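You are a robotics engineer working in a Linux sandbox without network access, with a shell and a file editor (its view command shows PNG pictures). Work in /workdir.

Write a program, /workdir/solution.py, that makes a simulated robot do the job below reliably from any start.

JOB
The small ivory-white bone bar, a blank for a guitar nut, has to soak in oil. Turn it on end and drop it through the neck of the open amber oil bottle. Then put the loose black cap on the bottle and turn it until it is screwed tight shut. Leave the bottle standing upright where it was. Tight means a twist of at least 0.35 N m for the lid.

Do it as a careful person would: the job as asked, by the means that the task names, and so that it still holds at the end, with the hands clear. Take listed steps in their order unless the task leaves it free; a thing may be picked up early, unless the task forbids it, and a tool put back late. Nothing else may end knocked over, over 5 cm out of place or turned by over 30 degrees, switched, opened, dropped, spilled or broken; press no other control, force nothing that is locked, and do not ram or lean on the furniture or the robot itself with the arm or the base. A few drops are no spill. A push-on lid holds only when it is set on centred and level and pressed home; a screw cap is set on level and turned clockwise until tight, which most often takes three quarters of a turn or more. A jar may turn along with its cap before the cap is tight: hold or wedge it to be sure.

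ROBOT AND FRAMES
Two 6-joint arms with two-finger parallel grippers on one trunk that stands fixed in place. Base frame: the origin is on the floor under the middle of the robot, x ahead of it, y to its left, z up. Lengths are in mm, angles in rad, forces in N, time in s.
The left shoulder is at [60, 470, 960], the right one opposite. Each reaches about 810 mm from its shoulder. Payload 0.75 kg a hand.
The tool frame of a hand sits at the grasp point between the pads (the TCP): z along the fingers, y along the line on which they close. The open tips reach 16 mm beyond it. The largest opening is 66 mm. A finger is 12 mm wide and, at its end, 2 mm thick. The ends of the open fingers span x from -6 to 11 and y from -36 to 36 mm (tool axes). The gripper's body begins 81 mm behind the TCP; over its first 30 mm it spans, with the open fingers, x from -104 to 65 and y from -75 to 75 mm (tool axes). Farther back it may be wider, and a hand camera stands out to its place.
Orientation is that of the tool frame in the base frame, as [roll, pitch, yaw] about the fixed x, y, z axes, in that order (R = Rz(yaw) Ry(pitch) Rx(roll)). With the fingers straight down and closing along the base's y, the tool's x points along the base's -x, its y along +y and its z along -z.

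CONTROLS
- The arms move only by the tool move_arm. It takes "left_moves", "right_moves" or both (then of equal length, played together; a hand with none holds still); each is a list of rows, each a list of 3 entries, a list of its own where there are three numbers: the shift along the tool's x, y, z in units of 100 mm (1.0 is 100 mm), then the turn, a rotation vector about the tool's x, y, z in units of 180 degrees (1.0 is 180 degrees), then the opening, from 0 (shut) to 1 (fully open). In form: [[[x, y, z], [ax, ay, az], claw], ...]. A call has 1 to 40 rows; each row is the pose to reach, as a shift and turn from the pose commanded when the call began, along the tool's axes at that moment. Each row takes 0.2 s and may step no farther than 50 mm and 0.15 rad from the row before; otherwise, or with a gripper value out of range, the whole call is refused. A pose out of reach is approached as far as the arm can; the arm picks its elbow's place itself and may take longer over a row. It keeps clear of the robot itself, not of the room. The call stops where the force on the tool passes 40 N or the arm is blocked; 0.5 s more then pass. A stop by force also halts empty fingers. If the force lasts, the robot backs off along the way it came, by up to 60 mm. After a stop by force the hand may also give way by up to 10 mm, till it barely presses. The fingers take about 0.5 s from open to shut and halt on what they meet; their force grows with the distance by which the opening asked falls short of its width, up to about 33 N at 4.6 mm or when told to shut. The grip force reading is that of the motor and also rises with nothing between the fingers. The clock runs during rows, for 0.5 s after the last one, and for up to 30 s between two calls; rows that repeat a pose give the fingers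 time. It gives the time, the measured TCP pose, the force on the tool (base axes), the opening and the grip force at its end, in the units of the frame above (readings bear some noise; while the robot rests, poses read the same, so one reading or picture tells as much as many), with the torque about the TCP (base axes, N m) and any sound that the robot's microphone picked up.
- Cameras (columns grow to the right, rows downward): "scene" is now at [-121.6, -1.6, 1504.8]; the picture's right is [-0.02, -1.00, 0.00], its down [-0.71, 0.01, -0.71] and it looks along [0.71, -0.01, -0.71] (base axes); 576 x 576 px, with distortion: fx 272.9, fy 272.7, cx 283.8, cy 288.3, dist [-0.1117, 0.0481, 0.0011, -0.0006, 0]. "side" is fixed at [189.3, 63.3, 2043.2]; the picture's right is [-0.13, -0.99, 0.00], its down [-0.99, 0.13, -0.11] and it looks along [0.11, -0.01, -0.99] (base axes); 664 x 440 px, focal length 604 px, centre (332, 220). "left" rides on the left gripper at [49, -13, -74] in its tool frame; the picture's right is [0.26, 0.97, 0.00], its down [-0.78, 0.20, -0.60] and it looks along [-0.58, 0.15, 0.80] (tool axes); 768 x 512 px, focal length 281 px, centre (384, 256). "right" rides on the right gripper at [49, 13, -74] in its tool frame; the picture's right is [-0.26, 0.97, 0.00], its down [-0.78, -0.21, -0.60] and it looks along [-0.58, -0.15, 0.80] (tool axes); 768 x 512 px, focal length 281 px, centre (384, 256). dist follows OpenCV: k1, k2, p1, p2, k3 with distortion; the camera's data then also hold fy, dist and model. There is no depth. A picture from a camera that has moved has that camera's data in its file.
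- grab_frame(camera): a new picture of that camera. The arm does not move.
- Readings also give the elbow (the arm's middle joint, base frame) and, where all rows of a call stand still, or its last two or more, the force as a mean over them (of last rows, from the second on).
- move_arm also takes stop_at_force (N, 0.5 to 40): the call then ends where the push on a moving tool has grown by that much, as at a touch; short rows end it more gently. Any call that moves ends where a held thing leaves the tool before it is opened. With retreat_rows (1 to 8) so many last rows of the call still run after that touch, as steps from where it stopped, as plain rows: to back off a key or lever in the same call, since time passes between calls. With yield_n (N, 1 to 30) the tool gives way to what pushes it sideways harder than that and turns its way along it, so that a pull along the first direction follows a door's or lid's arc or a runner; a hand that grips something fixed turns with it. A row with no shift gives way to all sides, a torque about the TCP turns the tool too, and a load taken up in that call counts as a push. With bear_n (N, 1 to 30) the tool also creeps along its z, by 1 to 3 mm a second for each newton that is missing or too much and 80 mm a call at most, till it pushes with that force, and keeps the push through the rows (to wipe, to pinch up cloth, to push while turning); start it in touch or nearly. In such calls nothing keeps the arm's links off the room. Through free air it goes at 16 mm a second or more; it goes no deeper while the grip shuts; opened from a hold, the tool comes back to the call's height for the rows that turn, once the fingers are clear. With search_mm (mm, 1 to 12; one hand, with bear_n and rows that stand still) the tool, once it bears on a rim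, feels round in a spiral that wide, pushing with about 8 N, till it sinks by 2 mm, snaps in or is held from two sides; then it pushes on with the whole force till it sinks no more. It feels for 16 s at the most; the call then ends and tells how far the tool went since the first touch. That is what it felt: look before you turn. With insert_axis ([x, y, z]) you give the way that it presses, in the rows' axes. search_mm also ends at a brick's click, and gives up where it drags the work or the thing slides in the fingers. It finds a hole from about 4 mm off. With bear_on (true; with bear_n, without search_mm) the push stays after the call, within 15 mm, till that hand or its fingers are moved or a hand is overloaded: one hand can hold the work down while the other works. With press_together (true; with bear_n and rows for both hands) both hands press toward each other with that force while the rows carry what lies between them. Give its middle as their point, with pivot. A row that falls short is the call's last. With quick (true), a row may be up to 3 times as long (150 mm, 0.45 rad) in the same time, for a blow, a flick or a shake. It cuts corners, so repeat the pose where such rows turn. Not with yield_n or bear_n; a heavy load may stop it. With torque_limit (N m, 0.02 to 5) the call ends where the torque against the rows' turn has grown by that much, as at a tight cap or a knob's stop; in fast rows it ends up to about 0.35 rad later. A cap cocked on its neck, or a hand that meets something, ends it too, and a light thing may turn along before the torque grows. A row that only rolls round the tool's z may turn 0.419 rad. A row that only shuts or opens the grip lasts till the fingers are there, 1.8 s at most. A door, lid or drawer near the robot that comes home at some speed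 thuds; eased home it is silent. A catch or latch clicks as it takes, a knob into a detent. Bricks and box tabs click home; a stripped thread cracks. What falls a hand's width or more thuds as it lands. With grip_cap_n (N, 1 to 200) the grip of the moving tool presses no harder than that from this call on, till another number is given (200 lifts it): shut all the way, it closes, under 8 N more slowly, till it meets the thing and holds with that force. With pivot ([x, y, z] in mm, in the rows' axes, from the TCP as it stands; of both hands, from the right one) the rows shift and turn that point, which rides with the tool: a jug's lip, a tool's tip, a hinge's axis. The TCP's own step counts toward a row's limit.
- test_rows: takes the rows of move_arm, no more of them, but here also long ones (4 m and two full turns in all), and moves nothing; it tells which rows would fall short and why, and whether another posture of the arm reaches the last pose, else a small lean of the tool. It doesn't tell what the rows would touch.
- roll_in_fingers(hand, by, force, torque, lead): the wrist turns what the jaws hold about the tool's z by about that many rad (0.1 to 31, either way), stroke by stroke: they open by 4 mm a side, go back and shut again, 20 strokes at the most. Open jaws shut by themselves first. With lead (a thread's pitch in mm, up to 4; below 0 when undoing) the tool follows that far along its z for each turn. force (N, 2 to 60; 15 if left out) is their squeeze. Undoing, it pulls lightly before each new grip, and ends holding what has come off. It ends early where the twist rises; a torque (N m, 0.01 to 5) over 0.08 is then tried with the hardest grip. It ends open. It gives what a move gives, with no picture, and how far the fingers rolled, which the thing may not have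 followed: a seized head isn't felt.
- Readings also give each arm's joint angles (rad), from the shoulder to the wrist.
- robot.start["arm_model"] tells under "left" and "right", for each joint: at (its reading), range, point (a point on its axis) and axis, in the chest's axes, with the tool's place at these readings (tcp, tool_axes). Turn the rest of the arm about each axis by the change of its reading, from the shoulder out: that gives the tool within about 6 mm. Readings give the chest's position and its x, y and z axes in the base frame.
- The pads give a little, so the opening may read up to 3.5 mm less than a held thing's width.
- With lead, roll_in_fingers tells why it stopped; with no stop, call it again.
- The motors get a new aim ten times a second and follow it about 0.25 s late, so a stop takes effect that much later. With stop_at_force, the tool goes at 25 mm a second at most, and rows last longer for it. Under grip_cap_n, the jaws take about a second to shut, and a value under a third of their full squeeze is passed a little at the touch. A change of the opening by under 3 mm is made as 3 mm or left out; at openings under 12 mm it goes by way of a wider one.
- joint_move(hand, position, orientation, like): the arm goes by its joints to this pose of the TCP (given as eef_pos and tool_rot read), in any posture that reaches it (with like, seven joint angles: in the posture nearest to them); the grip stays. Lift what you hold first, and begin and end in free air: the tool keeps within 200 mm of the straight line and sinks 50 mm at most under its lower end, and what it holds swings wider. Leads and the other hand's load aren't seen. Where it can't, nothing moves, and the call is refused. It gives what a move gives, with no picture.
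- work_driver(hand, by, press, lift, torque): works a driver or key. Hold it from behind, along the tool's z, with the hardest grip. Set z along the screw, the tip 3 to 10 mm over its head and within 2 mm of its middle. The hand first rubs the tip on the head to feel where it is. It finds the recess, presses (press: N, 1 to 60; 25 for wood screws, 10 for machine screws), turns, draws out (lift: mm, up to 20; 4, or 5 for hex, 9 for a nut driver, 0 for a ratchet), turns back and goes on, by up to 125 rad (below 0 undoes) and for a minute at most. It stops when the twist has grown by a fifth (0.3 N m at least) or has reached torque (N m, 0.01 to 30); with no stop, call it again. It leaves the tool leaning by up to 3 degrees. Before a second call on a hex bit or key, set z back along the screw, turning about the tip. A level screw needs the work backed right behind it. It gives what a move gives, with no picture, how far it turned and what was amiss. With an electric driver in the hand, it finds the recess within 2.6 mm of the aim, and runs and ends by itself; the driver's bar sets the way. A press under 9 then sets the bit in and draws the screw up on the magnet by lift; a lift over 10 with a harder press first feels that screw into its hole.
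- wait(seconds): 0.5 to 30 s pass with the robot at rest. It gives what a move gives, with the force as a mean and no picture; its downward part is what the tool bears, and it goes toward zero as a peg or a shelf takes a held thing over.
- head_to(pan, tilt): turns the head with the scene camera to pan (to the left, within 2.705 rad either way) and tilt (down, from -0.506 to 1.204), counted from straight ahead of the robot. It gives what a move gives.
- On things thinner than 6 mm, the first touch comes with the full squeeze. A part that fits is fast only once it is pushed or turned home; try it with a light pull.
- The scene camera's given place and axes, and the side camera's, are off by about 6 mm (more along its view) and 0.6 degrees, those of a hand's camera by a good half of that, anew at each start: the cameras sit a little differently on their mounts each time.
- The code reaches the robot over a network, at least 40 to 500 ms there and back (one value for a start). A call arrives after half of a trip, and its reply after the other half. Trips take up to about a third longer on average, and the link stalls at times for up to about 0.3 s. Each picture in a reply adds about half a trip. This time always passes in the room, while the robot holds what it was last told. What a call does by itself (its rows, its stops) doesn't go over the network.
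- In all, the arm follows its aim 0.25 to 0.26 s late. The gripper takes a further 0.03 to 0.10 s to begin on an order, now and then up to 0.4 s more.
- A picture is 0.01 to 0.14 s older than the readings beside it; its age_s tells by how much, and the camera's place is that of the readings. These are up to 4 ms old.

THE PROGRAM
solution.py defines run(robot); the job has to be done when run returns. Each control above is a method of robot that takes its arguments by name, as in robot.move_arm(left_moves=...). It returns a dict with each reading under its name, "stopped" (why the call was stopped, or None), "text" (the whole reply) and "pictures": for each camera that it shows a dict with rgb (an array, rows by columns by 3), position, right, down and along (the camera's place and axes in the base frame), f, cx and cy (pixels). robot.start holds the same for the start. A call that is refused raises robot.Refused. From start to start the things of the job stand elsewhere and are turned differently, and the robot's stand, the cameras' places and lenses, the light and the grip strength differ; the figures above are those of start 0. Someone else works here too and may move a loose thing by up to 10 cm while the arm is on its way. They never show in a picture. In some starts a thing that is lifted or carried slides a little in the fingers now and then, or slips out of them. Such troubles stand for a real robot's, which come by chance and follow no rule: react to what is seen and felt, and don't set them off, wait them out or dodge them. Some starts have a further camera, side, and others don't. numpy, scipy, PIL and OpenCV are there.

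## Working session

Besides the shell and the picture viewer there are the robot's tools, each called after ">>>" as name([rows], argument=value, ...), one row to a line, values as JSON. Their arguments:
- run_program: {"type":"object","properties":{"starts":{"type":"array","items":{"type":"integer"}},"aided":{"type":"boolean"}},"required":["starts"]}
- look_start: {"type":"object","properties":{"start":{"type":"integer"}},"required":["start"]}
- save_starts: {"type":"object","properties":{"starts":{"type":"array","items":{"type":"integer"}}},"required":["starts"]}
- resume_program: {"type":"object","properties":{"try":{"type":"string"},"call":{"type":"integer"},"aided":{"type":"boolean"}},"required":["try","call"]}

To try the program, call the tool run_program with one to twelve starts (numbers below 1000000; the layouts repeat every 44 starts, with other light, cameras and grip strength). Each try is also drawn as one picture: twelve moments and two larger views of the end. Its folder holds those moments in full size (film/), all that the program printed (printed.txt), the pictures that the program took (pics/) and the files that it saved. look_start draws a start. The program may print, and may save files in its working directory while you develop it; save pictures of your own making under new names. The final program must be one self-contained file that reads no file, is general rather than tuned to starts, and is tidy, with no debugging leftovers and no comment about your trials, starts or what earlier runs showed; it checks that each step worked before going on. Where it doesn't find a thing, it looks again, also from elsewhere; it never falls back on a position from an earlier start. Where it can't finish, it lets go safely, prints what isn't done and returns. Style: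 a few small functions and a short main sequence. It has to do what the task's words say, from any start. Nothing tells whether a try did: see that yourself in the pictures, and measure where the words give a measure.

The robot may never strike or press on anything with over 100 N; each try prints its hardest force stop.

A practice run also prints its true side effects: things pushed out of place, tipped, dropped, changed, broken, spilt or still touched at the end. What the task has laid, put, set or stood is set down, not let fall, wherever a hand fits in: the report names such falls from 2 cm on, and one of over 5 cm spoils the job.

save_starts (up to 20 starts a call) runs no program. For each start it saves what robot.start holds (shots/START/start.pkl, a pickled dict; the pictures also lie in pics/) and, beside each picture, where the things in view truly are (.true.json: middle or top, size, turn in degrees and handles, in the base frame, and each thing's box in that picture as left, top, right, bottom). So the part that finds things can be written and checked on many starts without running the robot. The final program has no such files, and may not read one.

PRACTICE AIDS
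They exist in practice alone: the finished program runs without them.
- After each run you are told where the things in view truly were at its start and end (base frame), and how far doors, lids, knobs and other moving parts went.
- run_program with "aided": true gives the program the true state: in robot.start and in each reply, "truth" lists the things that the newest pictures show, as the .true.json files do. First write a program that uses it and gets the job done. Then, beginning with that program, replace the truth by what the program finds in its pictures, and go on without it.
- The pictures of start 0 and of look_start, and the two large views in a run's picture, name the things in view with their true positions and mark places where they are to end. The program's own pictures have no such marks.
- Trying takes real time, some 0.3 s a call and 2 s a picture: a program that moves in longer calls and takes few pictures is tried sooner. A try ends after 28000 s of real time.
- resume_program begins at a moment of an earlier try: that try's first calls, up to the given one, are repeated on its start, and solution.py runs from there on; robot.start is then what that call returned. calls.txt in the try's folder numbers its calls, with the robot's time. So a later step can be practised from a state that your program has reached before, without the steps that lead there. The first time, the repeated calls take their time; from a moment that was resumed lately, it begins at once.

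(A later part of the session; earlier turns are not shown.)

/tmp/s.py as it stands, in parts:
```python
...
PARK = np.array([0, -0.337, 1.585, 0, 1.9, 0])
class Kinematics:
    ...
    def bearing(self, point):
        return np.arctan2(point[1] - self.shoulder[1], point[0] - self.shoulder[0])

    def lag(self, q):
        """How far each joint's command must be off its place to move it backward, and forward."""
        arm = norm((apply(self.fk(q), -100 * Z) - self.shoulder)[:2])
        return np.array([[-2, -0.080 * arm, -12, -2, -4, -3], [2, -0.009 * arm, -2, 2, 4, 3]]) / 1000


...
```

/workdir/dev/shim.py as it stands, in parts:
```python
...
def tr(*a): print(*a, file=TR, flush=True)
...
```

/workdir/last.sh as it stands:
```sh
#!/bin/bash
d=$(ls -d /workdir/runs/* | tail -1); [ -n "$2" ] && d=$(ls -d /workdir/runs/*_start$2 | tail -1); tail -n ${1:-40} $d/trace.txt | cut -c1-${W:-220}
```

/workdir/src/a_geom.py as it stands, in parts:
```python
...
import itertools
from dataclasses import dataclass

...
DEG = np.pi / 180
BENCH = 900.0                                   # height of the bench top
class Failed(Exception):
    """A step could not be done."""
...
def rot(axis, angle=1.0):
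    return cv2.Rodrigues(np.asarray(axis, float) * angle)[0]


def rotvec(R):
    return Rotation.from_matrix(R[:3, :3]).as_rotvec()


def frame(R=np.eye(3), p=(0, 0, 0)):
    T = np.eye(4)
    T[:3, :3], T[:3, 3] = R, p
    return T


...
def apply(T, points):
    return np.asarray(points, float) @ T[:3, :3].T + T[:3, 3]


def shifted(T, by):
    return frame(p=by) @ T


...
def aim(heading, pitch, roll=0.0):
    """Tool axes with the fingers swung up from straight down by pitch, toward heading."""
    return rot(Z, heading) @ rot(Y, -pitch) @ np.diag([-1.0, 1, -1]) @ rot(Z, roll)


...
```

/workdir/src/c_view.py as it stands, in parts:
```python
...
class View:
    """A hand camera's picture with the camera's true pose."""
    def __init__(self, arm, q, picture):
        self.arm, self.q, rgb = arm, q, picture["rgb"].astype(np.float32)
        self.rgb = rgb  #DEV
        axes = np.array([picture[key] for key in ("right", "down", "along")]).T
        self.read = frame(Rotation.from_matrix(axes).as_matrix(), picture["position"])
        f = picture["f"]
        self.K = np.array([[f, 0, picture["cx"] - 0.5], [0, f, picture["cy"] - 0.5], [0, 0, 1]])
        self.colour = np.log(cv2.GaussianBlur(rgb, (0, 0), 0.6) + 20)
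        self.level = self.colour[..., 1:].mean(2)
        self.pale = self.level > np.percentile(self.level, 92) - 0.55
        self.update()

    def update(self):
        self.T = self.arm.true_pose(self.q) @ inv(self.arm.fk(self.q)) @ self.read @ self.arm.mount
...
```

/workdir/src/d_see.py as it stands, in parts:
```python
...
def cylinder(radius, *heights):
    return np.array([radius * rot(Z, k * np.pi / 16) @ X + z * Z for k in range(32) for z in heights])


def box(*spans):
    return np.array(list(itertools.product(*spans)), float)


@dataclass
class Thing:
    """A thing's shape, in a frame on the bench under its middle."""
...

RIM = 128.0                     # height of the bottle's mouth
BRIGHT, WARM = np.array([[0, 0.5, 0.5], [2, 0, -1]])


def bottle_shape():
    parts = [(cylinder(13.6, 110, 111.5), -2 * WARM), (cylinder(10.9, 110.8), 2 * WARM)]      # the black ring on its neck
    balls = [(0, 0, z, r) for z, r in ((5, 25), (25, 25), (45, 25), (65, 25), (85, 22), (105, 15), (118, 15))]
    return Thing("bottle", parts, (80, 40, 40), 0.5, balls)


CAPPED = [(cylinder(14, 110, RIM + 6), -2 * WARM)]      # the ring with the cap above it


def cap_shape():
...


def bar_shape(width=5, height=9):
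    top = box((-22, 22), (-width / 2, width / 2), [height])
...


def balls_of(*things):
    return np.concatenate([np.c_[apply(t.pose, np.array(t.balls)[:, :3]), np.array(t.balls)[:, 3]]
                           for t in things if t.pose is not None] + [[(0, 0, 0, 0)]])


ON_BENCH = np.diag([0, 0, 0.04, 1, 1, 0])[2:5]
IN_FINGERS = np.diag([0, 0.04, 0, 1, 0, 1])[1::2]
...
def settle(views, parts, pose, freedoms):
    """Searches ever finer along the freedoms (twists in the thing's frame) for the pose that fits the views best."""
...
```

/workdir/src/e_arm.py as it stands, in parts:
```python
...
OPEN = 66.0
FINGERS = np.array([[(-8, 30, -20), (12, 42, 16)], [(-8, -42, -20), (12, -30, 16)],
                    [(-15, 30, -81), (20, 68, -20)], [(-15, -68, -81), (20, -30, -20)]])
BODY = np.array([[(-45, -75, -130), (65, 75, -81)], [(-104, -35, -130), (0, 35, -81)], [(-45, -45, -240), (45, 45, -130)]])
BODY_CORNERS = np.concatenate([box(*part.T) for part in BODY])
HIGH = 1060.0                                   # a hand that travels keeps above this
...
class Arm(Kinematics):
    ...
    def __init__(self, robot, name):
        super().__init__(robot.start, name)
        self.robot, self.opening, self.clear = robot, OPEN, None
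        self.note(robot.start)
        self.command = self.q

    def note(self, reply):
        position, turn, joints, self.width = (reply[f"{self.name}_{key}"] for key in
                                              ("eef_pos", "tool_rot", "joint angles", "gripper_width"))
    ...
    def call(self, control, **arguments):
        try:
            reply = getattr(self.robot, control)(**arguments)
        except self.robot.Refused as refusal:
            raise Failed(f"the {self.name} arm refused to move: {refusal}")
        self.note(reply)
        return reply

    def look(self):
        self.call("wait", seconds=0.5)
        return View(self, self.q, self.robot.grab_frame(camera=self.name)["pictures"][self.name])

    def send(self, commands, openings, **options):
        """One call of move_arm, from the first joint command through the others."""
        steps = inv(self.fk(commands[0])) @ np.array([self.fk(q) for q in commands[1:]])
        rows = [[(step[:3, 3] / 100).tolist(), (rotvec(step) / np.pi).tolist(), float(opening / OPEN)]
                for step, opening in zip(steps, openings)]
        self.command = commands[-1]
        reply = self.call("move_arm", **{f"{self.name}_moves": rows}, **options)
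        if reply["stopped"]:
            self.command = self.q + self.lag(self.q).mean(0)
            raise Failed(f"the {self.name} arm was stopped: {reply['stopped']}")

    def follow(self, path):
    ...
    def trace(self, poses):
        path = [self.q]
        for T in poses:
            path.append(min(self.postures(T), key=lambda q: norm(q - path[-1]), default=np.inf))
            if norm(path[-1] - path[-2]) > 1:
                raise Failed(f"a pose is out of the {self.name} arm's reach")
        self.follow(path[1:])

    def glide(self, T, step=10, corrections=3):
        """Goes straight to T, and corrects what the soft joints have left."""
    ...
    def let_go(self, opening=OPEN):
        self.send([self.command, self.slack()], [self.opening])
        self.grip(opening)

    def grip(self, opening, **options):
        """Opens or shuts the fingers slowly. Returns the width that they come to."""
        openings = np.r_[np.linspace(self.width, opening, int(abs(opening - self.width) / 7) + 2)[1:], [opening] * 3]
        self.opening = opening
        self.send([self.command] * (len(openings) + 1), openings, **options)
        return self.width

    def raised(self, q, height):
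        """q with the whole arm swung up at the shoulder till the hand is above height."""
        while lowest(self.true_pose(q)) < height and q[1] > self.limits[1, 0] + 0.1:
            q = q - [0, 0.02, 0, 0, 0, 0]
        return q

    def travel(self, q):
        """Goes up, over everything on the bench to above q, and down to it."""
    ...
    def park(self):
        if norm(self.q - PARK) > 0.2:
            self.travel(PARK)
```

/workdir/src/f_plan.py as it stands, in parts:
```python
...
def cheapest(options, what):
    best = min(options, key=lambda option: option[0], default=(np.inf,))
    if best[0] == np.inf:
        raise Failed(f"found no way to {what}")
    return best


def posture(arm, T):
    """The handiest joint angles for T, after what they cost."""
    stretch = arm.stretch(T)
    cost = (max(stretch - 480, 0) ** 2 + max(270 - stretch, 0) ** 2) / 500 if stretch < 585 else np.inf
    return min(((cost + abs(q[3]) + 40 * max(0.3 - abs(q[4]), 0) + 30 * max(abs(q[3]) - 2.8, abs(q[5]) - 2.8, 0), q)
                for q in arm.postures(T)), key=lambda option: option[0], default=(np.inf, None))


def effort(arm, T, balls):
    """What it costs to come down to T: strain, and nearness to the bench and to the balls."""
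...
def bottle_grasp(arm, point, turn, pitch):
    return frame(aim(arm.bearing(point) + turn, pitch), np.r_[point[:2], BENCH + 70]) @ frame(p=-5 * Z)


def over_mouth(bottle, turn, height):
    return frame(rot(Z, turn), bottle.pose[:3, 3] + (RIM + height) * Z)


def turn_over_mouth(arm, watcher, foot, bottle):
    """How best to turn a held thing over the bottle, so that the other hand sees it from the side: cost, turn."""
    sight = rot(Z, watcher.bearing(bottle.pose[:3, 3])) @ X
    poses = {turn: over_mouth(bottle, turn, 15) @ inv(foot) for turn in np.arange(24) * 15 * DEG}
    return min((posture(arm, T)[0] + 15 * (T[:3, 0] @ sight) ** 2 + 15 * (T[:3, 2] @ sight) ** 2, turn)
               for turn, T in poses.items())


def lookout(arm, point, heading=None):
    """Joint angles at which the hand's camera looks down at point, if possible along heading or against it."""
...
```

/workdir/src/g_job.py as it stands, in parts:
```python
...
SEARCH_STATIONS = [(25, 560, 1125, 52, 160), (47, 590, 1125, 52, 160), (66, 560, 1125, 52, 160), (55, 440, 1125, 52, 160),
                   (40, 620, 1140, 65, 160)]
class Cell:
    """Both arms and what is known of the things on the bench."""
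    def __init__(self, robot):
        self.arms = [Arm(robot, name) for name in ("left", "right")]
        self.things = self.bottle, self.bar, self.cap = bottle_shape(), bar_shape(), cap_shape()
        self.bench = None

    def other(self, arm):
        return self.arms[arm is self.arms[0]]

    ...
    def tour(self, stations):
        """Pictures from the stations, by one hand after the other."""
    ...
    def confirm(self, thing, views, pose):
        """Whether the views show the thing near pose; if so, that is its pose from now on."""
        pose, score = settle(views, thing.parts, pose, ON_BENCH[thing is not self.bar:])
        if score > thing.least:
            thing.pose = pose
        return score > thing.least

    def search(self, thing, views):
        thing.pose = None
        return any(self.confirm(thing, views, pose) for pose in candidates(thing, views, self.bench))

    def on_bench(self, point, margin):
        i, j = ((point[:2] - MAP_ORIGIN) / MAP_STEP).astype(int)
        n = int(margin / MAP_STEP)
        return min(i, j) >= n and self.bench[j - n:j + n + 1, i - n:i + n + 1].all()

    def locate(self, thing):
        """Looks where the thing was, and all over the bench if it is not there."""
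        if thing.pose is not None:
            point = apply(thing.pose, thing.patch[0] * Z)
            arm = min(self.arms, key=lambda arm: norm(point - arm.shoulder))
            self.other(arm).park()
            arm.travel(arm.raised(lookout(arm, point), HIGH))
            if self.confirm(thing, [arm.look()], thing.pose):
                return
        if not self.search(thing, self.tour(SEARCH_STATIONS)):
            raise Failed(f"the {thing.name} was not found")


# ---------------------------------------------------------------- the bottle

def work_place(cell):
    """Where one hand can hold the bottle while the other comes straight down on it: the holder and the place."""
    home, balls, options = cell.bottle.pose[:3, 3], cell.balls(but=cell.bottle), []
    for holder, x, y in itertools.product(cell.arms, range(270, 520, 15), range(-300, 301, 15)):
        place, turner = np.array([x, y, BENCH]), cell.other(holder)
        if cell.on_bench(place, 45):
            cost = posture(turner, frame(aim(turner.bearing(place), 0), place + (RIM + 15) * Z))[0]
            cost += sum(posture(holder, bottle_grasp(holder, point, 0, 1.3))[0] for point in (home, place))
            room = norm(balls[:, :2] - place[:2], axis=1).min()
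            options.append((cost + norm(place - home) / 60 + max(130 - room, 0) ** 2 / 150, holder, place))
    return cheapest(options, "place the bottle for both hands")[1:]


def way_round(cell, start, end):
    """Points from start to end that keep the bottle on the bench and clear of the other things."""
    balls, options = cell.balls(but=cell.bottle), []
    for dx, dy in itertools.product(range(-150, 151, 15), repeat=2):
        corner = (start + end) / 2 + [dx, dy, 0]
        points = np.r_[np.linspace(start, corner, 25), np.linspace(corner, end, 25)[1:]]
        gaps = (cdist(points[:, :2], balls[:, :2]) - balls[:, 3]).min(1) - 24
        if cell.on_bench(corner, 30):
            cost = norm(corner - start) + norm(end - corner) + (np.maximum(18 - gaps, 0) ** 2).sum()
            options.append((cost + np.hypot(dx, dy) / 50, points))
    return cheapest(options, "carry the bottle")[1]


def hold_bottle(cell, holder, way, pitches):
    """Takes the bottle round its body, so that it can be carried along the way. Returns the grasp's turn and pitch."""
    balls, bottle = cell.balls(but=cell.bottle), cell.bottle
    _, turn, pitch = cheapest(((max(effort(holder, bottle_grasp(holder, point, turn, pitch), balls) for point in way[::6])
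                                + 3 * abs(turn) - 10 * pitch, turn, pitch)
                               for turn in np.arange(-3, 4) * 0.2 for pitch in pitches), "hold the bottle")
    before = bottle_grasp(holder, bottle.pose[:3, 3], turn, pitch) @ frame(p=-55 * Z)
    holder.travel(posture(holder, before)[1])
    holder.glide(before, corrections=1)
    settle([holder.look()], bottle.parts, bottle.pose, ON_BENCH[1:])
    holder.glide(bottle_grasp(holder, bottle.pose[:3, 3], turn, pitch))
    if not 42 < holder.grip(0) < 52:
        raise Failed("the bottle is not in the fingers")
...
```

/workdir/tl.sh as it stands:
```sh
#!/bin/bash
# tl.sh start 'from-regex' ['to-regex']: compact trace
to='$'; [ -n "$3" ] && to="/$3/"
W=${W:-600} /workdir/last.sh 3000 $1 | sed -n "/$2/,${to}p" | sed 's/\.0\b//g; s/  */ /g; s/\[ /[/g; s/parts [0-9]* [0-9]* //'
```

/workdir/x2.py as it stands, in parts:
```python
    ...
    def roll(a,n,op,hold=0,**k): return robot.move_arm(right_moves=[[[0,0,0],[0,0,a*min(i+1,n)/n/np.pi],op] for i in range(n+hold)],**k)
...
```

View /workdir/pics/m.png

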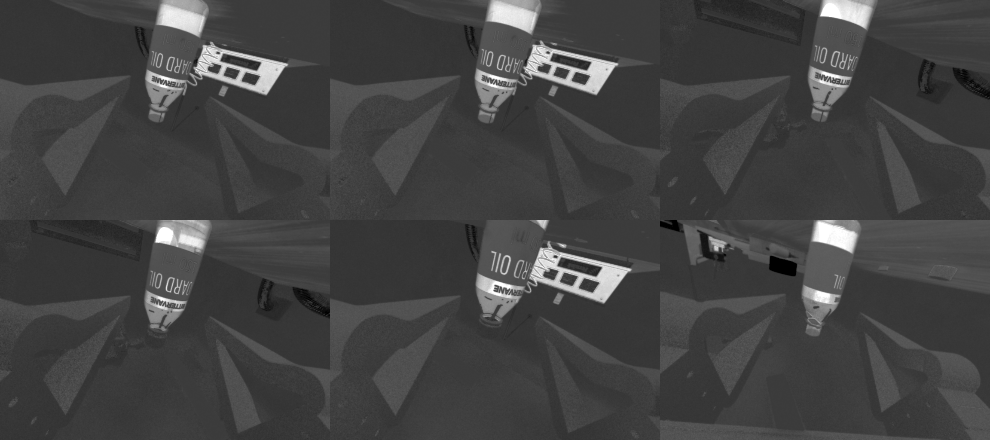

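```bash
cd /workdir; cp -r src src_v1; python3 - <<'E'
s=open('src/d_see.py').read()
a=s.index('RIM = 128.0'); b=s.index('def balls_of')
s=s[:a]+'''RIM = 128.0                     # height of the bottle's mouth
BRIGHT, WARM, AMBER = np.array([[0, 0.5, 0.5], [2, 0, -1], [1, 0, -1]])
RING = [(cylinder(13.6, 110, 111.5), -2 * WARM), (cylinder(10.9, 110.8), 2 * WARM)]     # black, round the bottle's neck
CAPPED = [(cylinder(14, 110, RIM + 5), -2 * WARM)]
SHOULDER = [(np.r_[cylinder(23.8, 70, 80), cylinder(11.5, 108)], 2.5 * AMBER)]


def bottle_shape():
    balls = [(0, 0, z, r) for z, r in ((5, 25), (25, 25), (45, 25), (65, 25), (85, 22), (105, 15), (118, 15))]
    return Thing("bottle", RING, (80, 40, 40), 0.5, balls)


def cap_shape():
    return Thing("cap", [(cylinder(14, 0, 16), -2.5 * BRIGHT)], (8, 24, 24), 0.7, [(0, 0, 3, 16)])


def bar_shape(width=5, height=9):
    top = box((-22, 22), (-width / 2, width / 2), [height])
    return Thing("bar", [(top, 8 * BRIGHT)], (height, 42, width - 1), 0.78, [(x, 0, 3, 7) for x in (-17, -6, 6, 17)])


'''+s[b:]
open('src/d_see.py','w').write(s)

s=open('src/c_view.py').read()
s=s.replace("""        self.update()

    def update""","""        self.glare = (rgb.min(2) > 250).mean()
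        self.update()

    def update""")
open('src/c_view.py','w').write(s)

s=open('src/e_arm.py').read()
s=s.replace("[(-15, 30, -81), (20, 68, -20)], [(-15, -68, -81), (20, -30, -20)]])","[(-25, 30, -81), (27, 68, -20)], [(-25, -68, -81), (27, -30, -20)]])")
s=s.replace("[(-104, -35, -130), (0, 35, -81)], [(-45, -45, -240), (45, 45, -130)]])","[(-104, -35, -130), (0, 35, -81)],\n                 [(-45, -45, -240), (45, 45, -130)], [(36, -28, -88), (56, 28, -62)]])")
s=s.replace('''        self.call("wait", seconds=0.5)
        return View(self, self.q, self.robot.grab_frame(camera=self.name)["pictures"][self.name])
''','''        """A picture from where the hand is; if the bench is burnt out in it, the best of three."""
        self.call("wait", seconds=0.5)
        views = []
        while not views or len(views) < 3 and views[-1].glare > 0.08:
            views.append(View(self, self.q, self.robot.grab_frame(camera=self.name)["pictures"][self.name]))
        return min(views, key=lambda view: view.glare)
''')
s=s.replace('''            self.command = self.q + self.lag(self.q).mean(0)
            raise Failed(f"the {self.name} arm was stopped: {reply['stopped']}")
''','''            self.command = self.q
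            raise Failed(f"the {self.name} arm {reply['stopped']}")
        return reply
''')
s=s.replace('''    def raised(''','''    def roll(self, angle, rows, rest=0, **options):
        """Turns the last joint, clockwise as seen from the wrist. Returns the torque about the vertical."""
        turn = np.r_[np.linspace(0, angle, rows + 1), [angle] * rest]
        commands = self.command + np.outer(turn, [0, 0, 0, 0, 0, self.sign])
        return self.send(commands, [self.opening] * (rows + rest), **options)[f"{self.name}_wrist_torque"][2]

    def raised(''')
s=s.replace('''        if norm(self.q - PARK) > 0.2:
''','''        self.opening = OPEN
        if norm(self.q - PARK) > 0.2:
''')
open('src/e_arm.py','w').write(s)

s=open('src/f_plan.py').read()
s=s.replace("BENCH + 70]) @ frame(p=-5 * Z)","BENCH + 60]) @ frame(p=-4 * Z)")
open('src/f_plan.py','w').write(s)

s=open('src/g_job.py').read()
s=s[:s.index('# ---------------------------------------------------------------- the bottle')]
s=s.replace("        self.bench = None\n","        self.bench = self.home = None\n")
s=s.replace('''    def locate(self, thing):
        """Looks where the thing was, and all over the bench if it is not there."""
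        if thing.pose is not None:
            point = apply(thing.pose, thing.patch[0] * Z)
            arm = min(self.arms, key=lambda arm: norm(point - arm.shoulder))
            self.other(arm).park()
            arm.travel(arm.raised(lookout(arm, point), HIGH))
            if self.confirm(thing, [arm.look()], thing.pose):
                return
        if not self.search(thing, self.tour(SEARCH_STATIONS)):
            raise Failed(f"the {thing.name} was not found")
''','''    def check(self, thing, arm):
        """Measures the thing anew from where the hand is. Returns the view."""
        for _ in range(2):
            view = arm.look()
            if self.confirm(thing, [view], thing.pose):
                return view
        raise Failed(f"the {thing.name} is no longer where it was")

    def look_around(self):
        """Finds all loose things anew."""
        views = self.tour(SEARCH_STATIONS)
        for thing in self.things:
            self.search(thing, views)

    def place_of(self, thing):
        if thing.pose is None:
            raise Failed(f"the {thing.name} was not found")
        return thing.pose[:3, 3]
''')
s+='''# ---------------------------------------------------------------- the bottle

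def work_place(cell):
    """Where one hand can hold the bottle while the other comes straight down on it: the holder and the place."""
    now, balls, options = cell.place_of(cell.bottle), cell.balls(but=cell.bottle), []
    home = now if cell.home is None else cell.home
    for holder, x, y in itertools.product(cell.arms, range(270, 520, 15), range(-300, 301, 15)):
        place, turner = np.array([x, y, BENCH]), cell.other(holder)
        if cell.on_bench(place, 45):
            cost = posture(turner, frame(aim(turner.bearing(place), 0), place + (RIM + 15) * Z))[0]
            cost += sum(posture(holder, bottle_grasp(holder, point, 0, 1.3))[0] for point in (home, now, place))
            room = norm(balls[:, :2] - place[:2], axis=1).min()
            options.append((cost + norm(place - now) / 60 + max(130 - room, 0) ** 2 / 150, holder, place))
    return cheapest(options, "place the bottle for both hands")[1:]


def way_round(cell, start, end):
    """Points from start to end that keep the bottle on the bench and clear of the other things."""
    balls, options = cell.balls(but=cell.bottle), []
    for dx, dy in itertools.product(range(-150, 151, 15), repeat=2):
        corner = (start + end) / 2 + [dx, dy, 0]
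        points = np.r_[np.linspace(start, corner, 25), np.linspace(corner, end, 25)[1:]]
        gaps = (cdist(points[:, :2], balls[:, :2]) - balls[:, 3]).min(1) - 24
        if cell.on_bench(corner, 30):
            cost = norm(corner - start) + norm(end - corner) + (np.maximum(18 - gaps, 0) ** 2).sum()
            options.append((cost + np.hypot(dx, dy) / 50, points))
    return cheapest(options, "carry the bottle")[1]


def look_at_bottle(cell, arm):
    cell.other(arm).park()
    arm.travel(arm.raised(lookout(arm, cell.place_of(cell.bottle) + RIM * Z), HIGH))
    cell.check(cell.bottle, arm)


def hold_bottle(cell, holder, way, pitches):
    """Takes the bottle round its body, so that it can be carried along the way. Returns the grasp's turn and pitch."""
    balls, bottle = cell.balls(but=cell.bottle), cell.bottle
    _, turn, pitch = cheapest(((max(effort(holder, bottle_grasp(holder, point, turn, pitch), balls) for point in way[::6])
                                + 3 * abs(turn) - 10 * pitch, turn, pitch)
                               for turn in np.arange(-3, 4) * 0.2 for pitch in pitches), "hold the bottle")
    look_at_bottle(cell, holder)
    T = bottle_grasp(holder, bottle.pose[:3, 3], turn, pitch)
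    holder.travel(posture(holder, T @ frame(p=-55 * Z))[1])
    seen, score = settle([holder.look()], SHOULDER, bottle.pose, ON_BENCH[1:])
    if score < 0.25:
        raise Failed("the bottle is no longer where it was")
    holder.glide(T @ frame(p=apply(inv(T), seen[:3, 3]) * Y))
    if not 41 < holder.grip(0) < 52:
        raise Failed("the bottle is not in the fingers")
    return turn, pitch


def leave_bottle(holder):
    holder.let_go()
    holder.glide(holder.pose @ frame(p=-55 * Z), corrections=0)


def move_bottle(cell, holder, place):
    """Carries the bottle just above the bench and stands it at place."""
    way = way_round(cell, cell.place_of(cell.bottle), place)
    grasp = hold_bottle(cell, holder, way, (1.1, 1.2, 1.3))
    cell.home = way[0] if cell.home is None else cell.home
    poses = [shifted(bottle_grasp(holder, point, *grasp), 12 * Z) for point in way]
    try:
        holder.glide(shifted(holder.pose, 12 * Z), 4, corrections=1)
        holder.trace(poses[1:])
        tr('carried', holder.pose[:3, 3] - poses[-1][:3, 3], holder.width); holder.look()  #DEV
    finally:
        holder.glide(shifted(holder.pose, (BENCH + 56 - holder.pose[2, 3]) * Z), 3, corrections=0)
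        cell.bottle.pose = frame(p=np.r_[apply(holder.pose, 4 * Z)[:2], BENCH])
        leave_bottle(holder)


def bring_bottle(cell):
    """Sees to it that the bottle stands where both hands can work on it. Returns the hand that is to hold it."""
    holder, place = work_place(cell)
    tr('work place', holder.name, place)  #DEV
    if norm(place - cell.place_of(cell.bottle)) > 25:
        move_bottle(cell, holder, place)
    return holder


def return_bottle(cell):
    """Stands the bottle back where it was."""
    if cell.home is not None:
        holder = min(cell.arms, key=lambda arm: sum(posture(arm, bottle_grasp(arm, point, 0, 1.3))[0]
                                                    for point in (cell.home, cell.place_of(cell.bottle))))
        if norm(cell.place_of(cell.bottle) - cell.home) > 12:
            move_bottle(cell, holder, cell.home)
        look_at_bottle(cell, holder)
        if norm(cell.place_of(cell.bottle) - cell.home) > 12:
            raise Failed("the bottle is not back in its place")


# ---------------------------------------------------------------- the bar and the cap

def choose_grasp(cell, thing, grasps):
    """The hand and the grasp that suit both the thing's place and the bottle's: hand, tool pose, foot."""
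    cell.place_of(thing)
    balls, options, turns = cell.balls(but=thing), [], {}
    for arm in cell.arms:
        for cost, T, foot in grasps(thing, arm):
            cost += effort(arm, T, balls)
            if cost < np.inf:
                key = arm.name, round(foot[2, 2], 2)
                turns[key] = turns.get(key) or turn_over_mouth(arm, cell.other(arm), foot, cell.bottle)
                options.append((cost + turns[key][0], arm, T, foot))
    return cheapest(options, f"take the {thing.name}")[1:]


@contextmanager
def picked_up(cell, thing, grasps, widths):
    """Takes the thing and gives the hand and the thing's foot in it; lays it back if what follows fails."""
    (arm, T, foot), before = choose_grasp(cell, thing, grasps), thing.pose
    tr('pick', thing.name, arm.name, 'pitch %.0f' % (np.arccos(-T[2, 2]) / DEG))  #DEV
    cell.other(arm).park()
    arm.travel(posture(arm, shifted(T, 40 * Z))[1])
    cell.check(thing, arm)
    T = thing.pose @ inv(before) @ T
    arm.glide(shifted(T, 10 * Z), corrections=1)
    arm.glide(T, 4, corrections=2)
    if not widths[0] < arm.grip(0) < widths[1]:
        raise Failed(f"the {thing.name} is not in the fingers")
    foot = frame(p=(inv(arm.pose) @ T @ foot - foot)[:3, 3] * [1, 0, 1]) @ foot
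    try:
        arm.glide(shifted(T, 40 * Z), corrections=0)
        yield arm, foot
    except Failed:
        if arm.opening == 0 and arm.grip(0) > widths[0]:
            arm.glide(shifted(arm.pose, 25 * Z), corrections=0)
            cell.other(arm).park()
            arm.travel(posture(arm, shifted(T, 40 * Z))[1])
            arm.glide(shifted(T, 15 * Z), corrections=1)
            arm.glide(shifted(T, -2 * Z), 3, corrections=0)
        raise


def seen_in_fingers(view, arm, foot):
    """The held bar's foot in the tool as the view shows it."""
    pivot = frame(p=12 * Z)
    parts = [(apply(inv(pivot) @ foot, box((-4.5, 4.5), (-2.5, 2.5), (0, 44))), None)]
    pose, score = max((settle([view], parts, arm.pose @ pivot @ frame(rot(Y, tilt)), IN_FINGERS) for tilt in (0, -0.45, 0.45)),
                      key=lambda found: found[1])
    if score < 0.45 or arm.width < 2:
        raise Failed("the bar is not seen in the fingers")
    return inv(arm.pose) @ pose @ inv(pivot) @ foot


def drop_bar(cell):
    """Turns the bar on end, lines it up under the other hand's camera, and lets it go inside the neck."""
    bring_bottle(cell)
    with picked_up(cell, cell.bar, bar_grasps, (2, 11)) as (arm, foot):
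        watcher, bottle = cell.other(arm), cell.bottle
        turn = turn_over_mouth(arm, watcher, foot, bottle)[1]
        arm.travel(posture(arm, over_mouth(bottle, turn, 25) @ inv(foot))[1])
        watcher.travel(lookout(watcher, apply(bottle.pose, RIM * Z), turn + np.pi / 2))
        for height in (9, 9, 9, 9):
            foot, before = seen_in_fingers(cell.check(bottle, watcher), arm, foot), foot
            tr('bar in hand', (inv(before) @ foot)[:3, 3], rotvec(inv(before) @ foot) / DEG)  #DEV
            if norm((inv(over_mouth(bottle, turn, height)) @ arm.pose @ foot)[:3, 3] * [1, 1, 0.4]) < 2:
                break
            arm.glide(over_mouth(bottle, turn, height) @ inv(foot))
        arm.glide(over_mouth(bottle, turn, -15) @ inv(foot), 4, corrections=0)
        x, y, z = (inv(over_mouth(bottle, turn, 0)) @ arm.pose @ seen_in_fingers(watcher.look(), arm, foot))[:3, 3]
        tr('BAR AT', np.array([x, y, z]))  #DEV
        if np.hypot(x, y) > 9 or z > -6:
            raise Failed("the bar does not go into the neck")
        arm.let_go(25)
    cell.things.remove(cell.bar)
    arm.glide(shifted(arm.pose, 35 * Z), corrections=0)


def cap_in_fingers(view, arm, foot):
    """How far the held cap has slid down, as the hand's own camera sees it."""
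    pose, score = settle([view], [(cylinder(14, 0, 16), -2 * WARM)], arm.pose @ foot, np.eye(6)[5:])
    return (inv(arm.pose @ foot) @ pose)[2, 3]


def set_cap(cell):
    """Lowers the cap onto the neck; where it meets the rim, lifts it and tries again a little to one side."""
    bring_bottle(cell)
    with picked_up(cell, cell.cap, cap_grasps, (24, 29)) as (arm, foot):
        bottle = cell.bottle
        cap_in_fingers(arm.look(), arm, foot)  #DEV
        turn = turn_over_mouth(arm, cell.other(arm), foot, bottle)[1]
        arm.travel(posture(arm, over_mouth(bottle, turn, 22) @ inv(foot))[1])
        for k in range(24):
            if k % 4 == 0:
                arm.glide(over_mouth(bottle, turn, 22) @ inv(foot), corrections=0)
                cap_in_fingers(cell.check(bottle, arm), arm, foot)
            at_rim = shifted(over_mouth(bottle, turn, 0) @ inv(foot), 0.6 * np.sqrt(k) * rot(Z, 2.4 * k) @ X)
            arm.glide(shifted(at_rim, 4 * Z), 4, corrections=2)
            arm.glide(shifted(at_rim, -10 * Z), 2, corrections=0)
            depth = at_rim[2, 3] - arm.pose[2, 3] - cap_in_fingers(arm.look(), arm, foot)
            tr('PECK', k, arm.pose[:3, 3] - at_rim[:3, 3], 'depth %.1f' % depth)  #DEV
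            if depth > 5:
                break
        else:
            raise Failed("the cap does not go onto the neck")
        arm.let_go(45)
    cell.things.remove(cell.cap)
    bottle.parts = CAPPED
    arm.glide(shifted(arm.pose, 40 * Z), corrections=0)


def twist_tight(turner):
    """Turns on in small steps. Returns the twist that the cap then holds."""
    twists = [0, 0]
    while len(twists) < 16 and min(twists[-2:]) < 0.56:
        twists.append(turner.roll(0.05, 2, rest=3))
    tr('TWISTS', twists, turner.robot.last[('left' if turner.name == 'right' else 'right') + '_wrist_torque'])  #DEV
    return min(twists[-2:])


def screw_cap(cell):
    """One hand holds the bottle down on the bench while the other turns the cap, stroke by stroke, till it is tight."""
    holder = bring_bottle(cell)
    turner, bottle = cell.other(holder), cell.bottle
    hold_bottle(cell, holder, [cell.place_of(bottle)], [1.35])
    holder.glide(shifted(holder.pose, -6 * Z), 3, corrections=0)
    R = aim(np.arctan2(-holder.pose[1, 2], -holder.pose[0, 2]), 0, -0.9)
    turner.opening = 40
    turner.travel(posture(turner, frame(R, bottle.pose[:3, 3] + (RIM + 40) * Z))[1])
    cell.check(bottle, turner)
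    turner.glide(frame(R, bottle.pose[:3, 3] + (RIM + 8) * Z), 5)
    start, stiff = turner.q[5], False
    for _ in range(10):
        if not 24 < turner.grip(0) < 29:
            raise Failed("the cap is not between the fingers")
        if stiff and twist_tight(turner) > 0.45:
            break
        try:
            t = turner.roll(1.8 - turner.sign * (turner.q[5] - start), 18, torque_limit=0.3)
            stiff = False
        except Failed:
            stiff = True
        tr('stroke', turner.sign * (turner.q[5] - start), turner.pose[:3, 3], holder.pose[:3, 3])  #DEV
        turner.grip(40)
        turner.roll(turner.sign * (start - turner.command[5]), 10)
    else:
        raise Failed("the cap does not get tight")
    turner.grip(40)
    turner.look()  #DEV
    turner.glide(shifted(turner.pose, 40 * Z), corrections=0)
    turner.park()
    leave_bottle(holder)


# ---------------------------------------------------------------- the job

def withdraw(cell):
    """Opens both hands and takes them away, the higher one first."""
    for arm in sorted(cell.arms, key=lambda arm: -arm.pose[2, 3]):
        with suppress(Failed):
            if norm(arm.q - PARK) > 0.2:
                arm.let_go()
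                arm.glide(arm.pose @ frame(p=-50 * Z), corrections=0)
        with suppress(Failed):
            arm.park()


def run(robot):
    cell = Cell(robot)
    steps = [("find the things", Cell.survey), ("drop the bar into the bottle", drop_bar), ("put the cap on", set_cap),
             ("screw the cap tight", screw_cap), ("stand the bottle back", return_bottle)]
    for attempt in range(4):
        try:
            if attempt and cell.bench is not None:
                cell.look_around()
            while steps:
                steps[0][1](cell)
                steps.pop(0)
            break
        except Failed as failure:
            print(f"Could not {steps[0][0]}: {failure}.")
            tr('FAILED', failure)  #DEV
            withdraw(cell)
    withdraw(cell)
    print("Not done: " + ", ".join(name for name, _ in steps) + "." if steps else "Done.")
'''
s=s.replace("self.things = self.bottle, self.bar, self.cap = bottle_shape(), bar_shape(), cap_shape()","self.bottle, self.bar, self.cap = self.things = [bottle_shape(), bar_shape(), cap_shape()]")
open('src/g_job.py','w').write(s)
s=open('src/a_geom.py').read()
s=s.replace("from dataclasses","from contextlib import contextmanager, suppress\nfrom dataclasses")
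open('src/a_geom.py','w').write(s)
s=open('src/d_see.py').read()
s=s.replace("@dataclass\n","@dataclass(eq=False)\n")
open('src/d_see.py','w').write(s)
E
./mk.sh c
```

```text
(no output)
```

>>> run_program(starts=[12,20,1,2], aided=true)

```text
start 12: the program ran to its end; ended at 579 s after 275 calls; force stops 0; side effects: oil bottle was pushed out of place; picture: runs/021_start12/film.png
truly, at the start (base frame, mm): bone nut blank middle [523.0, 75.0, 904.0], turned -46.0 degrees; fretboard oil bottle middle [567.0, 154.0, 964.0], turned -129.0 degrees; fret spacing card middle [399.0, 348.0, 902.0], turned -152.0 degrees; lid middle [460.0, -70.0, 908.0], turned -90.0 degrees
truly, at the end (base frame, mm): bone nut blank middle [309.0, -150.0, 926.0], turned 33.0 degrees; fretboard oil bottle middle [310.0, -150.0, 964.0], turned -169.0 degrees; mahogany offcut middle [310.0, 538.0, 933.0], turned -135.0 degrees; blue pencil middle [446.0, 457.0, 906.0], turned -162.0 degrees; fret spacing card middle [399.0, 348.0, 902.0], turned -152.0 degrees; inner handscrew handle middle [495.0, 507.0, 927.0], turned to -0.0 degrees (shut 0.0, open 360.0); blue masking tape roll middle [551.0, 422.0, 971.0], turned -90.0 degrees; wooden handscrew clamp middle [533.0, 464.0, 925.0], turned -153.0 degrees; spiral notepad middle [491.0, 565.0, 905.0], turned -156.0 degrees; loose ebony fretboard middle [481.0, 652.0, 912.0], turned -177.0 degrees; lid middle [310.0, -150.0, 1026.0], turned -120.0 degrees; handscrew jaw middle [569.0, 426.0, 925.0], turned to -0.0 degrees (shut -12.0, open 38.0); green bench mat middle [466.0, 667.0, 901.0], turned -90.0 degrees; outer handscrew handle middle [577.0, 345.0, 926.0], turned to -0.0 degrees (shut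 0.0, open 360.0); small glue bottle middle [492.0, 694.0, 911.0], turned -178.0 degrees; guitar neck middle [344.0, 836.0, 976.0], turned 18.0 degrees
truly, parts that move: inner handscrew handle turns from 0 (shut) to 360 (open) degrees: -0 at the start, -0 to -0 on the way, -0 at the end; handscrew jaw turns from -12 (shut) to 38 (open) degrees: -0 at the start, -0 to -0 on the way, -0 at the end; outer handscrew handle turns from 0 (shut) to 360 (open) degrees: -0 at the start, -0 to -0 on the way, -0 at the end; blue bar clamp pad slides from 0 (shut) to 25 (open) mm: -0 at the start, -0 to -0 on the way, -0 at the end; blue bar clamp jaw slides from 0 (shut) to 420 (open) mm: 0 at the start, 0 to 0 on the way, 0 at the end; blue bar clamp handle turns from 0 (shut) to 360 (open) degrees: -0 at the start, -0 to -0 on the way, -0 at the end
Could not screw the cap tight: the bottle is no longer where it was.
Could not screw the cap tight: the bottle is no longer where it was.
Could not screw the cap tight: the bottle is no longer where it was.
Could not screw the cap tight: the bottle is no longer where it was.
Not done: screw the cap tight, stand the bottle back.

start 20: the program ran to its end; ended at 626 s after 355 calls; force stops 0; side effects: none; picture: runs/021_start20/film.png
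truly, at the start (base frame, mm): bone nut blank middle [596.0, -218.0, 904.0], turned 119.0 degrees; fretboard oil bottle middle [382.0, -132.0, 964.0], turned 124.0 degrees; outer handscrew handle middle [423.0, -495.0, 926.0], turned to -0.0 degrees (shut 0.0, open 360.0); blue masking tape roll middle [449.0, -572.0, 971.0], turned 90.0 degrees; handscrew jaw middle [431.0, -576.0, 925.0], turned to -0.0 degrees (shut -12.0, open 38.0); lid middle [540.0, -80.0, 908.0], turned 90.0 degrees
truly, at the end (base frame, mm): bone nut blank middle [315.0, -158.0, 926.0], turned 143.0 degrees; fretboard oil bottle middle [318.0, -156.0, 964.0], turned 120.0 degrees; blue masking tape roll middle [449.0, -572.0, 971.0], turned 90.0 degrees; outer handscrew handle middle [423.0, -495.0, 926.0], turned to -0.0 degrees (shut 0.0, open 360.0); handscrew jaw middle [431.0, -576.0, 925.0], turned to -0.0 degrees (shut -12.0, open 38.0); wooden handscrew clamp middle [467.0, -614.0, 925.0], turned 27.0 degrees; lid middle [318.0, -156.0, 1026.0], turned 82.0 degrees; inner handscrew handle middle [505.0, -657.0, 927.0], turned to -0.0 degrees (shut 0.0, open 360.0); steel hook rule middle [375.0, -745.0, 907.0], turned -20.0 degrees; blue pencil middle [554.0, -607.0, 906.0], turned 18.0 degrees; fret spacing card middle [601.0, -498.0, 902.0], turned 28.0 degrees; spiral notepad middle [509.0, -715.0, 905.0], turned 24.0 degrees
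truly, parts that move: outer handscrew handle turns from 0 (shut) to 360 (open) degrees: -0 at the start, -0 to -0 on the way, -0 at the end; handscrew jaw turns from -12 (shut) to 38 (open) degrees: -0 at the start, -0 to -0 on the way, -0 at the end; inner handscrew handle turns from 0 (shut) to 360 (open) degrees: -0 at the start, -0 to -0 on the way, -0 at the end
Could not put the cap on: the cap is not in the fingers.
Could not screw the cap tight: the bottle is no longer where it was.
Could not screw the cap tight: the bottle is no longer where it was.
Could not screw the cap tight: the bottle is no longer where it was.
Not done: screw the cap tight, stand the bottle back.

start 1: the program ran to its end; ended at 609 s after 363 calls; force stops 0; side effects: oil bottle was pushed out of place; picture: runs/021_start1/film.png
truly, at the start (base frame, mm): bone nut blank middle [386.0, 63.0, 904.0], turned -40.0 degrees; fretboard oil bottle middle [473.0, 5.0, 964.0], turned 22.0 degrees; mahogany offcut middle [310.0, 488.0, 933.0], turned -135.0 degrees; blue pencil middle [446.0, 407.0, 906.0], turned -162.0 degrees; inner handscrew handle middle [495.0, 457.0, 927.0], turned to -0.0 degrees (shut 0.0, open 360.0); spiral notepad middle [491.0, 515.0, 905.0], turned -156.0 degrees; fret spacing card middle [399.0, 298.0, 902.0], turned -152.0 degrees; loose ebony fretboard middle [481.0, 602.0, 912.0], turned -177.0 degrees; blue masking tape roll middle [551.0, 372.0, 971.0], turned -90.0 degrees; wooden handscrew clamp middle [533.0, 414.0, 925.0], turned -153.0 degrees; green bench mat middle [466.0, 617.0, 901.0], turned -90.0 degrees; small glue bottle middle [492.0, 644.0, 911.0], turned -178.0 degrees; handscrew jaw middle [569.0, 376.0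, 925.0], turned to -0.0 degrees (shut -12.0, open 38.0); guitar neck middle [344.0, 786.0, 976.0], turned 18.0 degrees; outer handscrew handle middle [577.0, 295.0, 926.0], turned to -0.0 degrees (shut 0.0, open 360.0); black eraser middle [583.0, 654.0, 914.0], turned -84.0 degrees
truly, at the end (base frame, mm): bone nut blank middle [305.0, -153.0, 926.0], turned -158.0 degrees; fretboard oil bottle middle [308.0, -154.0, 964.0], turned 3.0 degrees; mahogany offcut middle [310.0, 488.0, 933.0], turned -135.0 degrees; blue pencil middle [446.0, 407.0, 906.0], turned -162.0 degrees; inner handscrew handle middle [495.0, 457.0, 927.0], turned to -0.0 degrees (shut 0.0, open 360.0); spiral notepad middle [491.0, 515.0, 905.0], turned -156.0 degrees; fret spacing card middle [399.0, 298.0, 902.0], turned -152.0 degrees; loose ebony fretboard middle [481.0, 602.0, 912.0], turned -177.0 degrees; blue masking tape roll middle [551.0, 372.0, 971.0], turned -90.0 degrees; wooden handscrew clamp middle [533.0, 414.0, 925.0], turned -153.0 degrees; green bench mat middle [466.0, 617.0, 901.0], turned -90.0 degrees; lid middle [308.0, -154.0, 1026.0], turned -114.0 degrees; small glue bottle middle [492.0, 644.0, 911.0], turned -178.0 degrees; handscrew jaw middle [569.0, 376.0, 925.0], turned to -0.0 degrees (shut -12.0, open 38.0); guitar neck middle [344.0, 786.0, 976.0], turned 18.0 degrees; outer handscrew handle middle [577.0, 295.0, 926.0], turned to -0.0 degrees (shut 0.0, open 360.0)
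truly, parts that move: inner handscrew handle turns from 0 (shut) to 360 (open) degrees: -0 at the start, -0 to -0 on the way, -0 at the end; handscrew jaw turns from -12 (shut) to 38 (open) degrees: -0 at the start, -0 to -0 on the way, -0 at the end; outer handscrew handle turns from 0 (shut) to 360 (open) degrees: -0 at the start, -0 to -0 on the way, -0 at the end; blue bar clamp pad slides from 0 (shut) to 25 (open) mm: -0 at the start, -0 to -0 on the way, -0 at the end; blue bar clamp jaw slides from 0 (shut) to 420 (open) mm: 0 at the start, 0 to 0 on the way, 0 at the end; blue bar clamp handle turns from 0 (shut) to 360 (open) degrees: -0 at the start, -0 to -0 on the way, -0 at the end; grey bar clamp handle turns from 0 (shut) to 360 (open) degrees: 0 at the start, 0 to 0 on the way, 0 at the end; grey bar clamp jaw slides from 0 (shut) to 420 (open) mm: 0 at the start, 0 to 0 on the way, 0 at the end
Could not screw the cap tight: the bottle is no longer where it was.
Could not screw the cap tight: the bottle is no longer where it was.
Could not screw the cap tight: the left arm refused to move: row 1 steps farther than a row can; nothing moved.
Could not screw the cap tight: a pose is out of the left arm's reach.
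Not done: screw the cap tight, stand the bottle back.

start 2: the program ran to its end; ended at 690 s after 381 calls; force stops 0; side effects: oil bottle was pushed out of place; picture: runs/021_start2/film.png
truly, at the start (base frame, mm): bone nut blank middle [331.0, 130.0, 904.0], turned -42.0 degrees; fretboard oil bottle middle [495.0, 11.0, 964.0], turned -77.0 degrees; mahogany offcut middle [310.0, 538.0, 933.0], turned -135.0 degrees; blue pencil middle [446.0, 457.0, 906.0], turned -162.0 degrees; fret spacing card middle [399.0, 348.0, 902.0], turned -152.0 degrees; inner handscrew handle middle [495.0, 507.0, 927.0], turned to -0.0 degrees (shut 0.0, open 360.0); blue masking tape roll middle [551.0, 422.0, 971.0], turned -90.0 degrees; wooden handscrew clamp middle [533.0, 464.0, 925.0], turned -153.0 degrees; spiral notepad middle [491.0, 565.0, 905.0], turned -156.0 degrees; loose ebony fretboard middle [481.0, 652.0, 912.0], turned -177.0 degrees; handscrew jaw middle [569.0, 426.0, 925.0], turned to -0.0 degrees (shut -12.0, open 38.0); green bench mat middle [466.0, 667.0, 901.0], turned -90.0 degrees; outer handscrew handle middle [577.0, 345.0, 926.0], turned to -0.0 degrees (shut 0.0, open 360.0); small glue bottle middle [492.0, 694.0, 911.0], turned -178.0 degrees; guitar neck middle [344.0, 836.0, 976.0], turned 18.0 degrees; black eraser middle [583.0, 704.0, 914.0], turned -84.0 degrees
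truly, at the end (base frame, mm): bone nut blank middle [290.0, -154.0, 926.0], turned 99.0 degrees; fretboard oil bottle middle [294.0, -152.0, 964.0], turned -101.0 degrees; mahogany offcut middle [310.0, 538.0, 933.0], turned -135.0 degrees; blue pencil middle [446.0, 457.0, 906.0], turned -162.0 degrees; fret spacing card middle [399.0, 348.0, 902.0], turned -152.0 degrees; inner handscrew handle middle [495.0, 507.0, 927.0], turned to -0.0 degrees (shut 0.0, open 360.0); blue masking tape roll middle [551.0, 422.0, 971.0], turned -90.0 degrees; wooden handscrew clamp middle [533.0, 464.0, 925.0], turned -153.0 degrees; spiral notepad middle [491.0, 565.0, 905.0], turned -156.0 degrees; lid middle [294.0, -152.0, 1026.0], turned -120.0 degrees; loose ebony fretboard middle [481.0, 652.0, 912.0], turned -177.0 degrees; handscrew jaw middle [569.0, 426.0, 925.0], turned to -0.0 degrees (shut -12.0, open 38.0); green bench mat middle [466.0, 667.0, 901.0], turned -90.0 degrees; outer handscrew handle middle [577.0, 345.0, 926.0], turned to -0.0 degrees (shut 0.0, open 360.0); small glue bottle middle [492.0, 694.0, 911.0], turned -178.0 degrees; guitar neck middle [344.0, 836.0, 976.0], turned 18.0 degrees
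truly, parts that move: inner handscrew handle turns from 0 (shut) to 360 (open) degrees: -0 at the start, -0 to -0 on the way, -0 at the end; handscrew jaw turns from -12 (shut) to 38 (open) degrees: -0 at the start, -0 to -0 on the way, -0 at the end; outer handscrew handle turns from 0 (shut) to 360 (open) degrees: -0 at the start, -0 to -0 on the way, -0 at the end; blue bar clamp pad slides from 0 (shut) to 25 (open) mm: -0 at the start, -0 to -0 on the way, -0 at the end; blue bar clamp jaw slides from 0 (shut) to 420 (open) mm: 0 at the start, 0 to 0 on the way, 0 at the end; blue bar clamp handle turns from 0 (shut) to 360 (open) degrees: -0 at the start, -0 to -0 on the way, -0 at the end
Could not screw the cap tight: the bottle is no longer where it was.
Could not screw the cap tight: the bottle is no longer where it was.
Could not screw the cap tight: the bottle is no longer where it was.
Could not screw the cap tight: the bottle is no longer where it was.
Not done: screw the cap tight, stand the bottle back.
```

```bash
cd /workdir; cat > sum.sh <<'E'
#!/bin/bash
for s in "$@"; do echo "== $s"; /workdir/tl.sh $s . | grep -E "^(cal med|FAILED|PECK|BAR AT|TWISTS|carried|pick|bar in hand)|leaves|sound|Sound" | sed 's/^\(.\{190\}\).*/\1/' | tr '\n' '|'; echo; done
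E
chmod +x sum.sh; ./sum.sh 12 20 1 2
```

```text
== 12
carried [0.9 0.8 1.9] 45.8|pick bar left pitch 26|bar in hand [-6.4 0. -3.6] [-0. 4.7 0. ]|bar in hand [0.2 0. 2. ] [-0. -0.5 -0. ]|BAR AT [-0.6 1.6 -17.3]|pick cap right pitch 24|PECK 0 [0.5 0.6 -9.7] depth 9.4|FAILED the bottle is no longer where it was|FAILED the bottle is no longer where it was|FAILED the bottle is no longer where it was|FAILED the bottle is no longer where it was|
== 20
carried [0.8 -0.6 2. ] 46.4|pick bar right pitch 42|bar in hand [1.8 0. -8.9] [-0. -1.1 0. ]|bar in hand [-0.3 0. 2.5] [0. 0.8 0. ]|BAR AT [0.4 0.8 -12.5]|pick cap right pitch 40|FAILED the cap is not in the fingers|pick cap right pitch 40|PECK 0 [0.7 2.7 0.3] depth -0.3|PECK 1 [1.4 0.3 -8.8] depth 16.4|FAILED the bottle is no longer where it was|FAILED the bottle is no longer where it was|FAILED the bottle is no longer where it was|
== 1
cal med 0.25|carried [2.1 0.1 1. ] 46.4|pick bar left pitch 10|bar in hand [-3.5 -0. -1.6] [-0. 2.3 0. ]|bar in hand [-0. -0. 2.7] [0. -0.5 0. ]|bar in hand [0.4 -0. -0. ] [-0. -0.1 0. ]|BAR AT [0.1 0.1 -16.6]|pick cap right pitch 16|PECK 0 [-1. -0.5 -10.6] depth 15.2|FAILED the bottle is no longer where it was|FAILED the bottle is no longer where it was|FAILED the left arm refused to move: row 1 steps farther than a row can; nothing moved|FAILED a pose is out of the left arm's reach|
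== 2
cal med 0.30|carried [-2.5 1.2 3.4] 46.2|pick bar left pitch 10|bar in hand [-1.3 0. 0.7] [0. 1.1 -0. ]|bar in hand [0.4 -0. 0.4] [-0. 0.2 0. ]|BAR AT [-0.1 2. -17.1]|pick cap right pitch 32|PECK 0 [2.8 1.9 1. ] depth 0.2|PECK 1 [3.3 3.1 0.7] depth 0.2|PECK 2 [3.3 2.1 0.6] depth 0.7|PECK 3 [3.1 2.4 1.1] depth 0.2|PECK 4 [0.8 -0.8 -9. ] depth 16.9|FAILED the bottle is no longer where it was|FAILED the bottle is no longer where it was|FAILED the bottle is no longer where it was|FAILED the bottle is no longer where it was|
```

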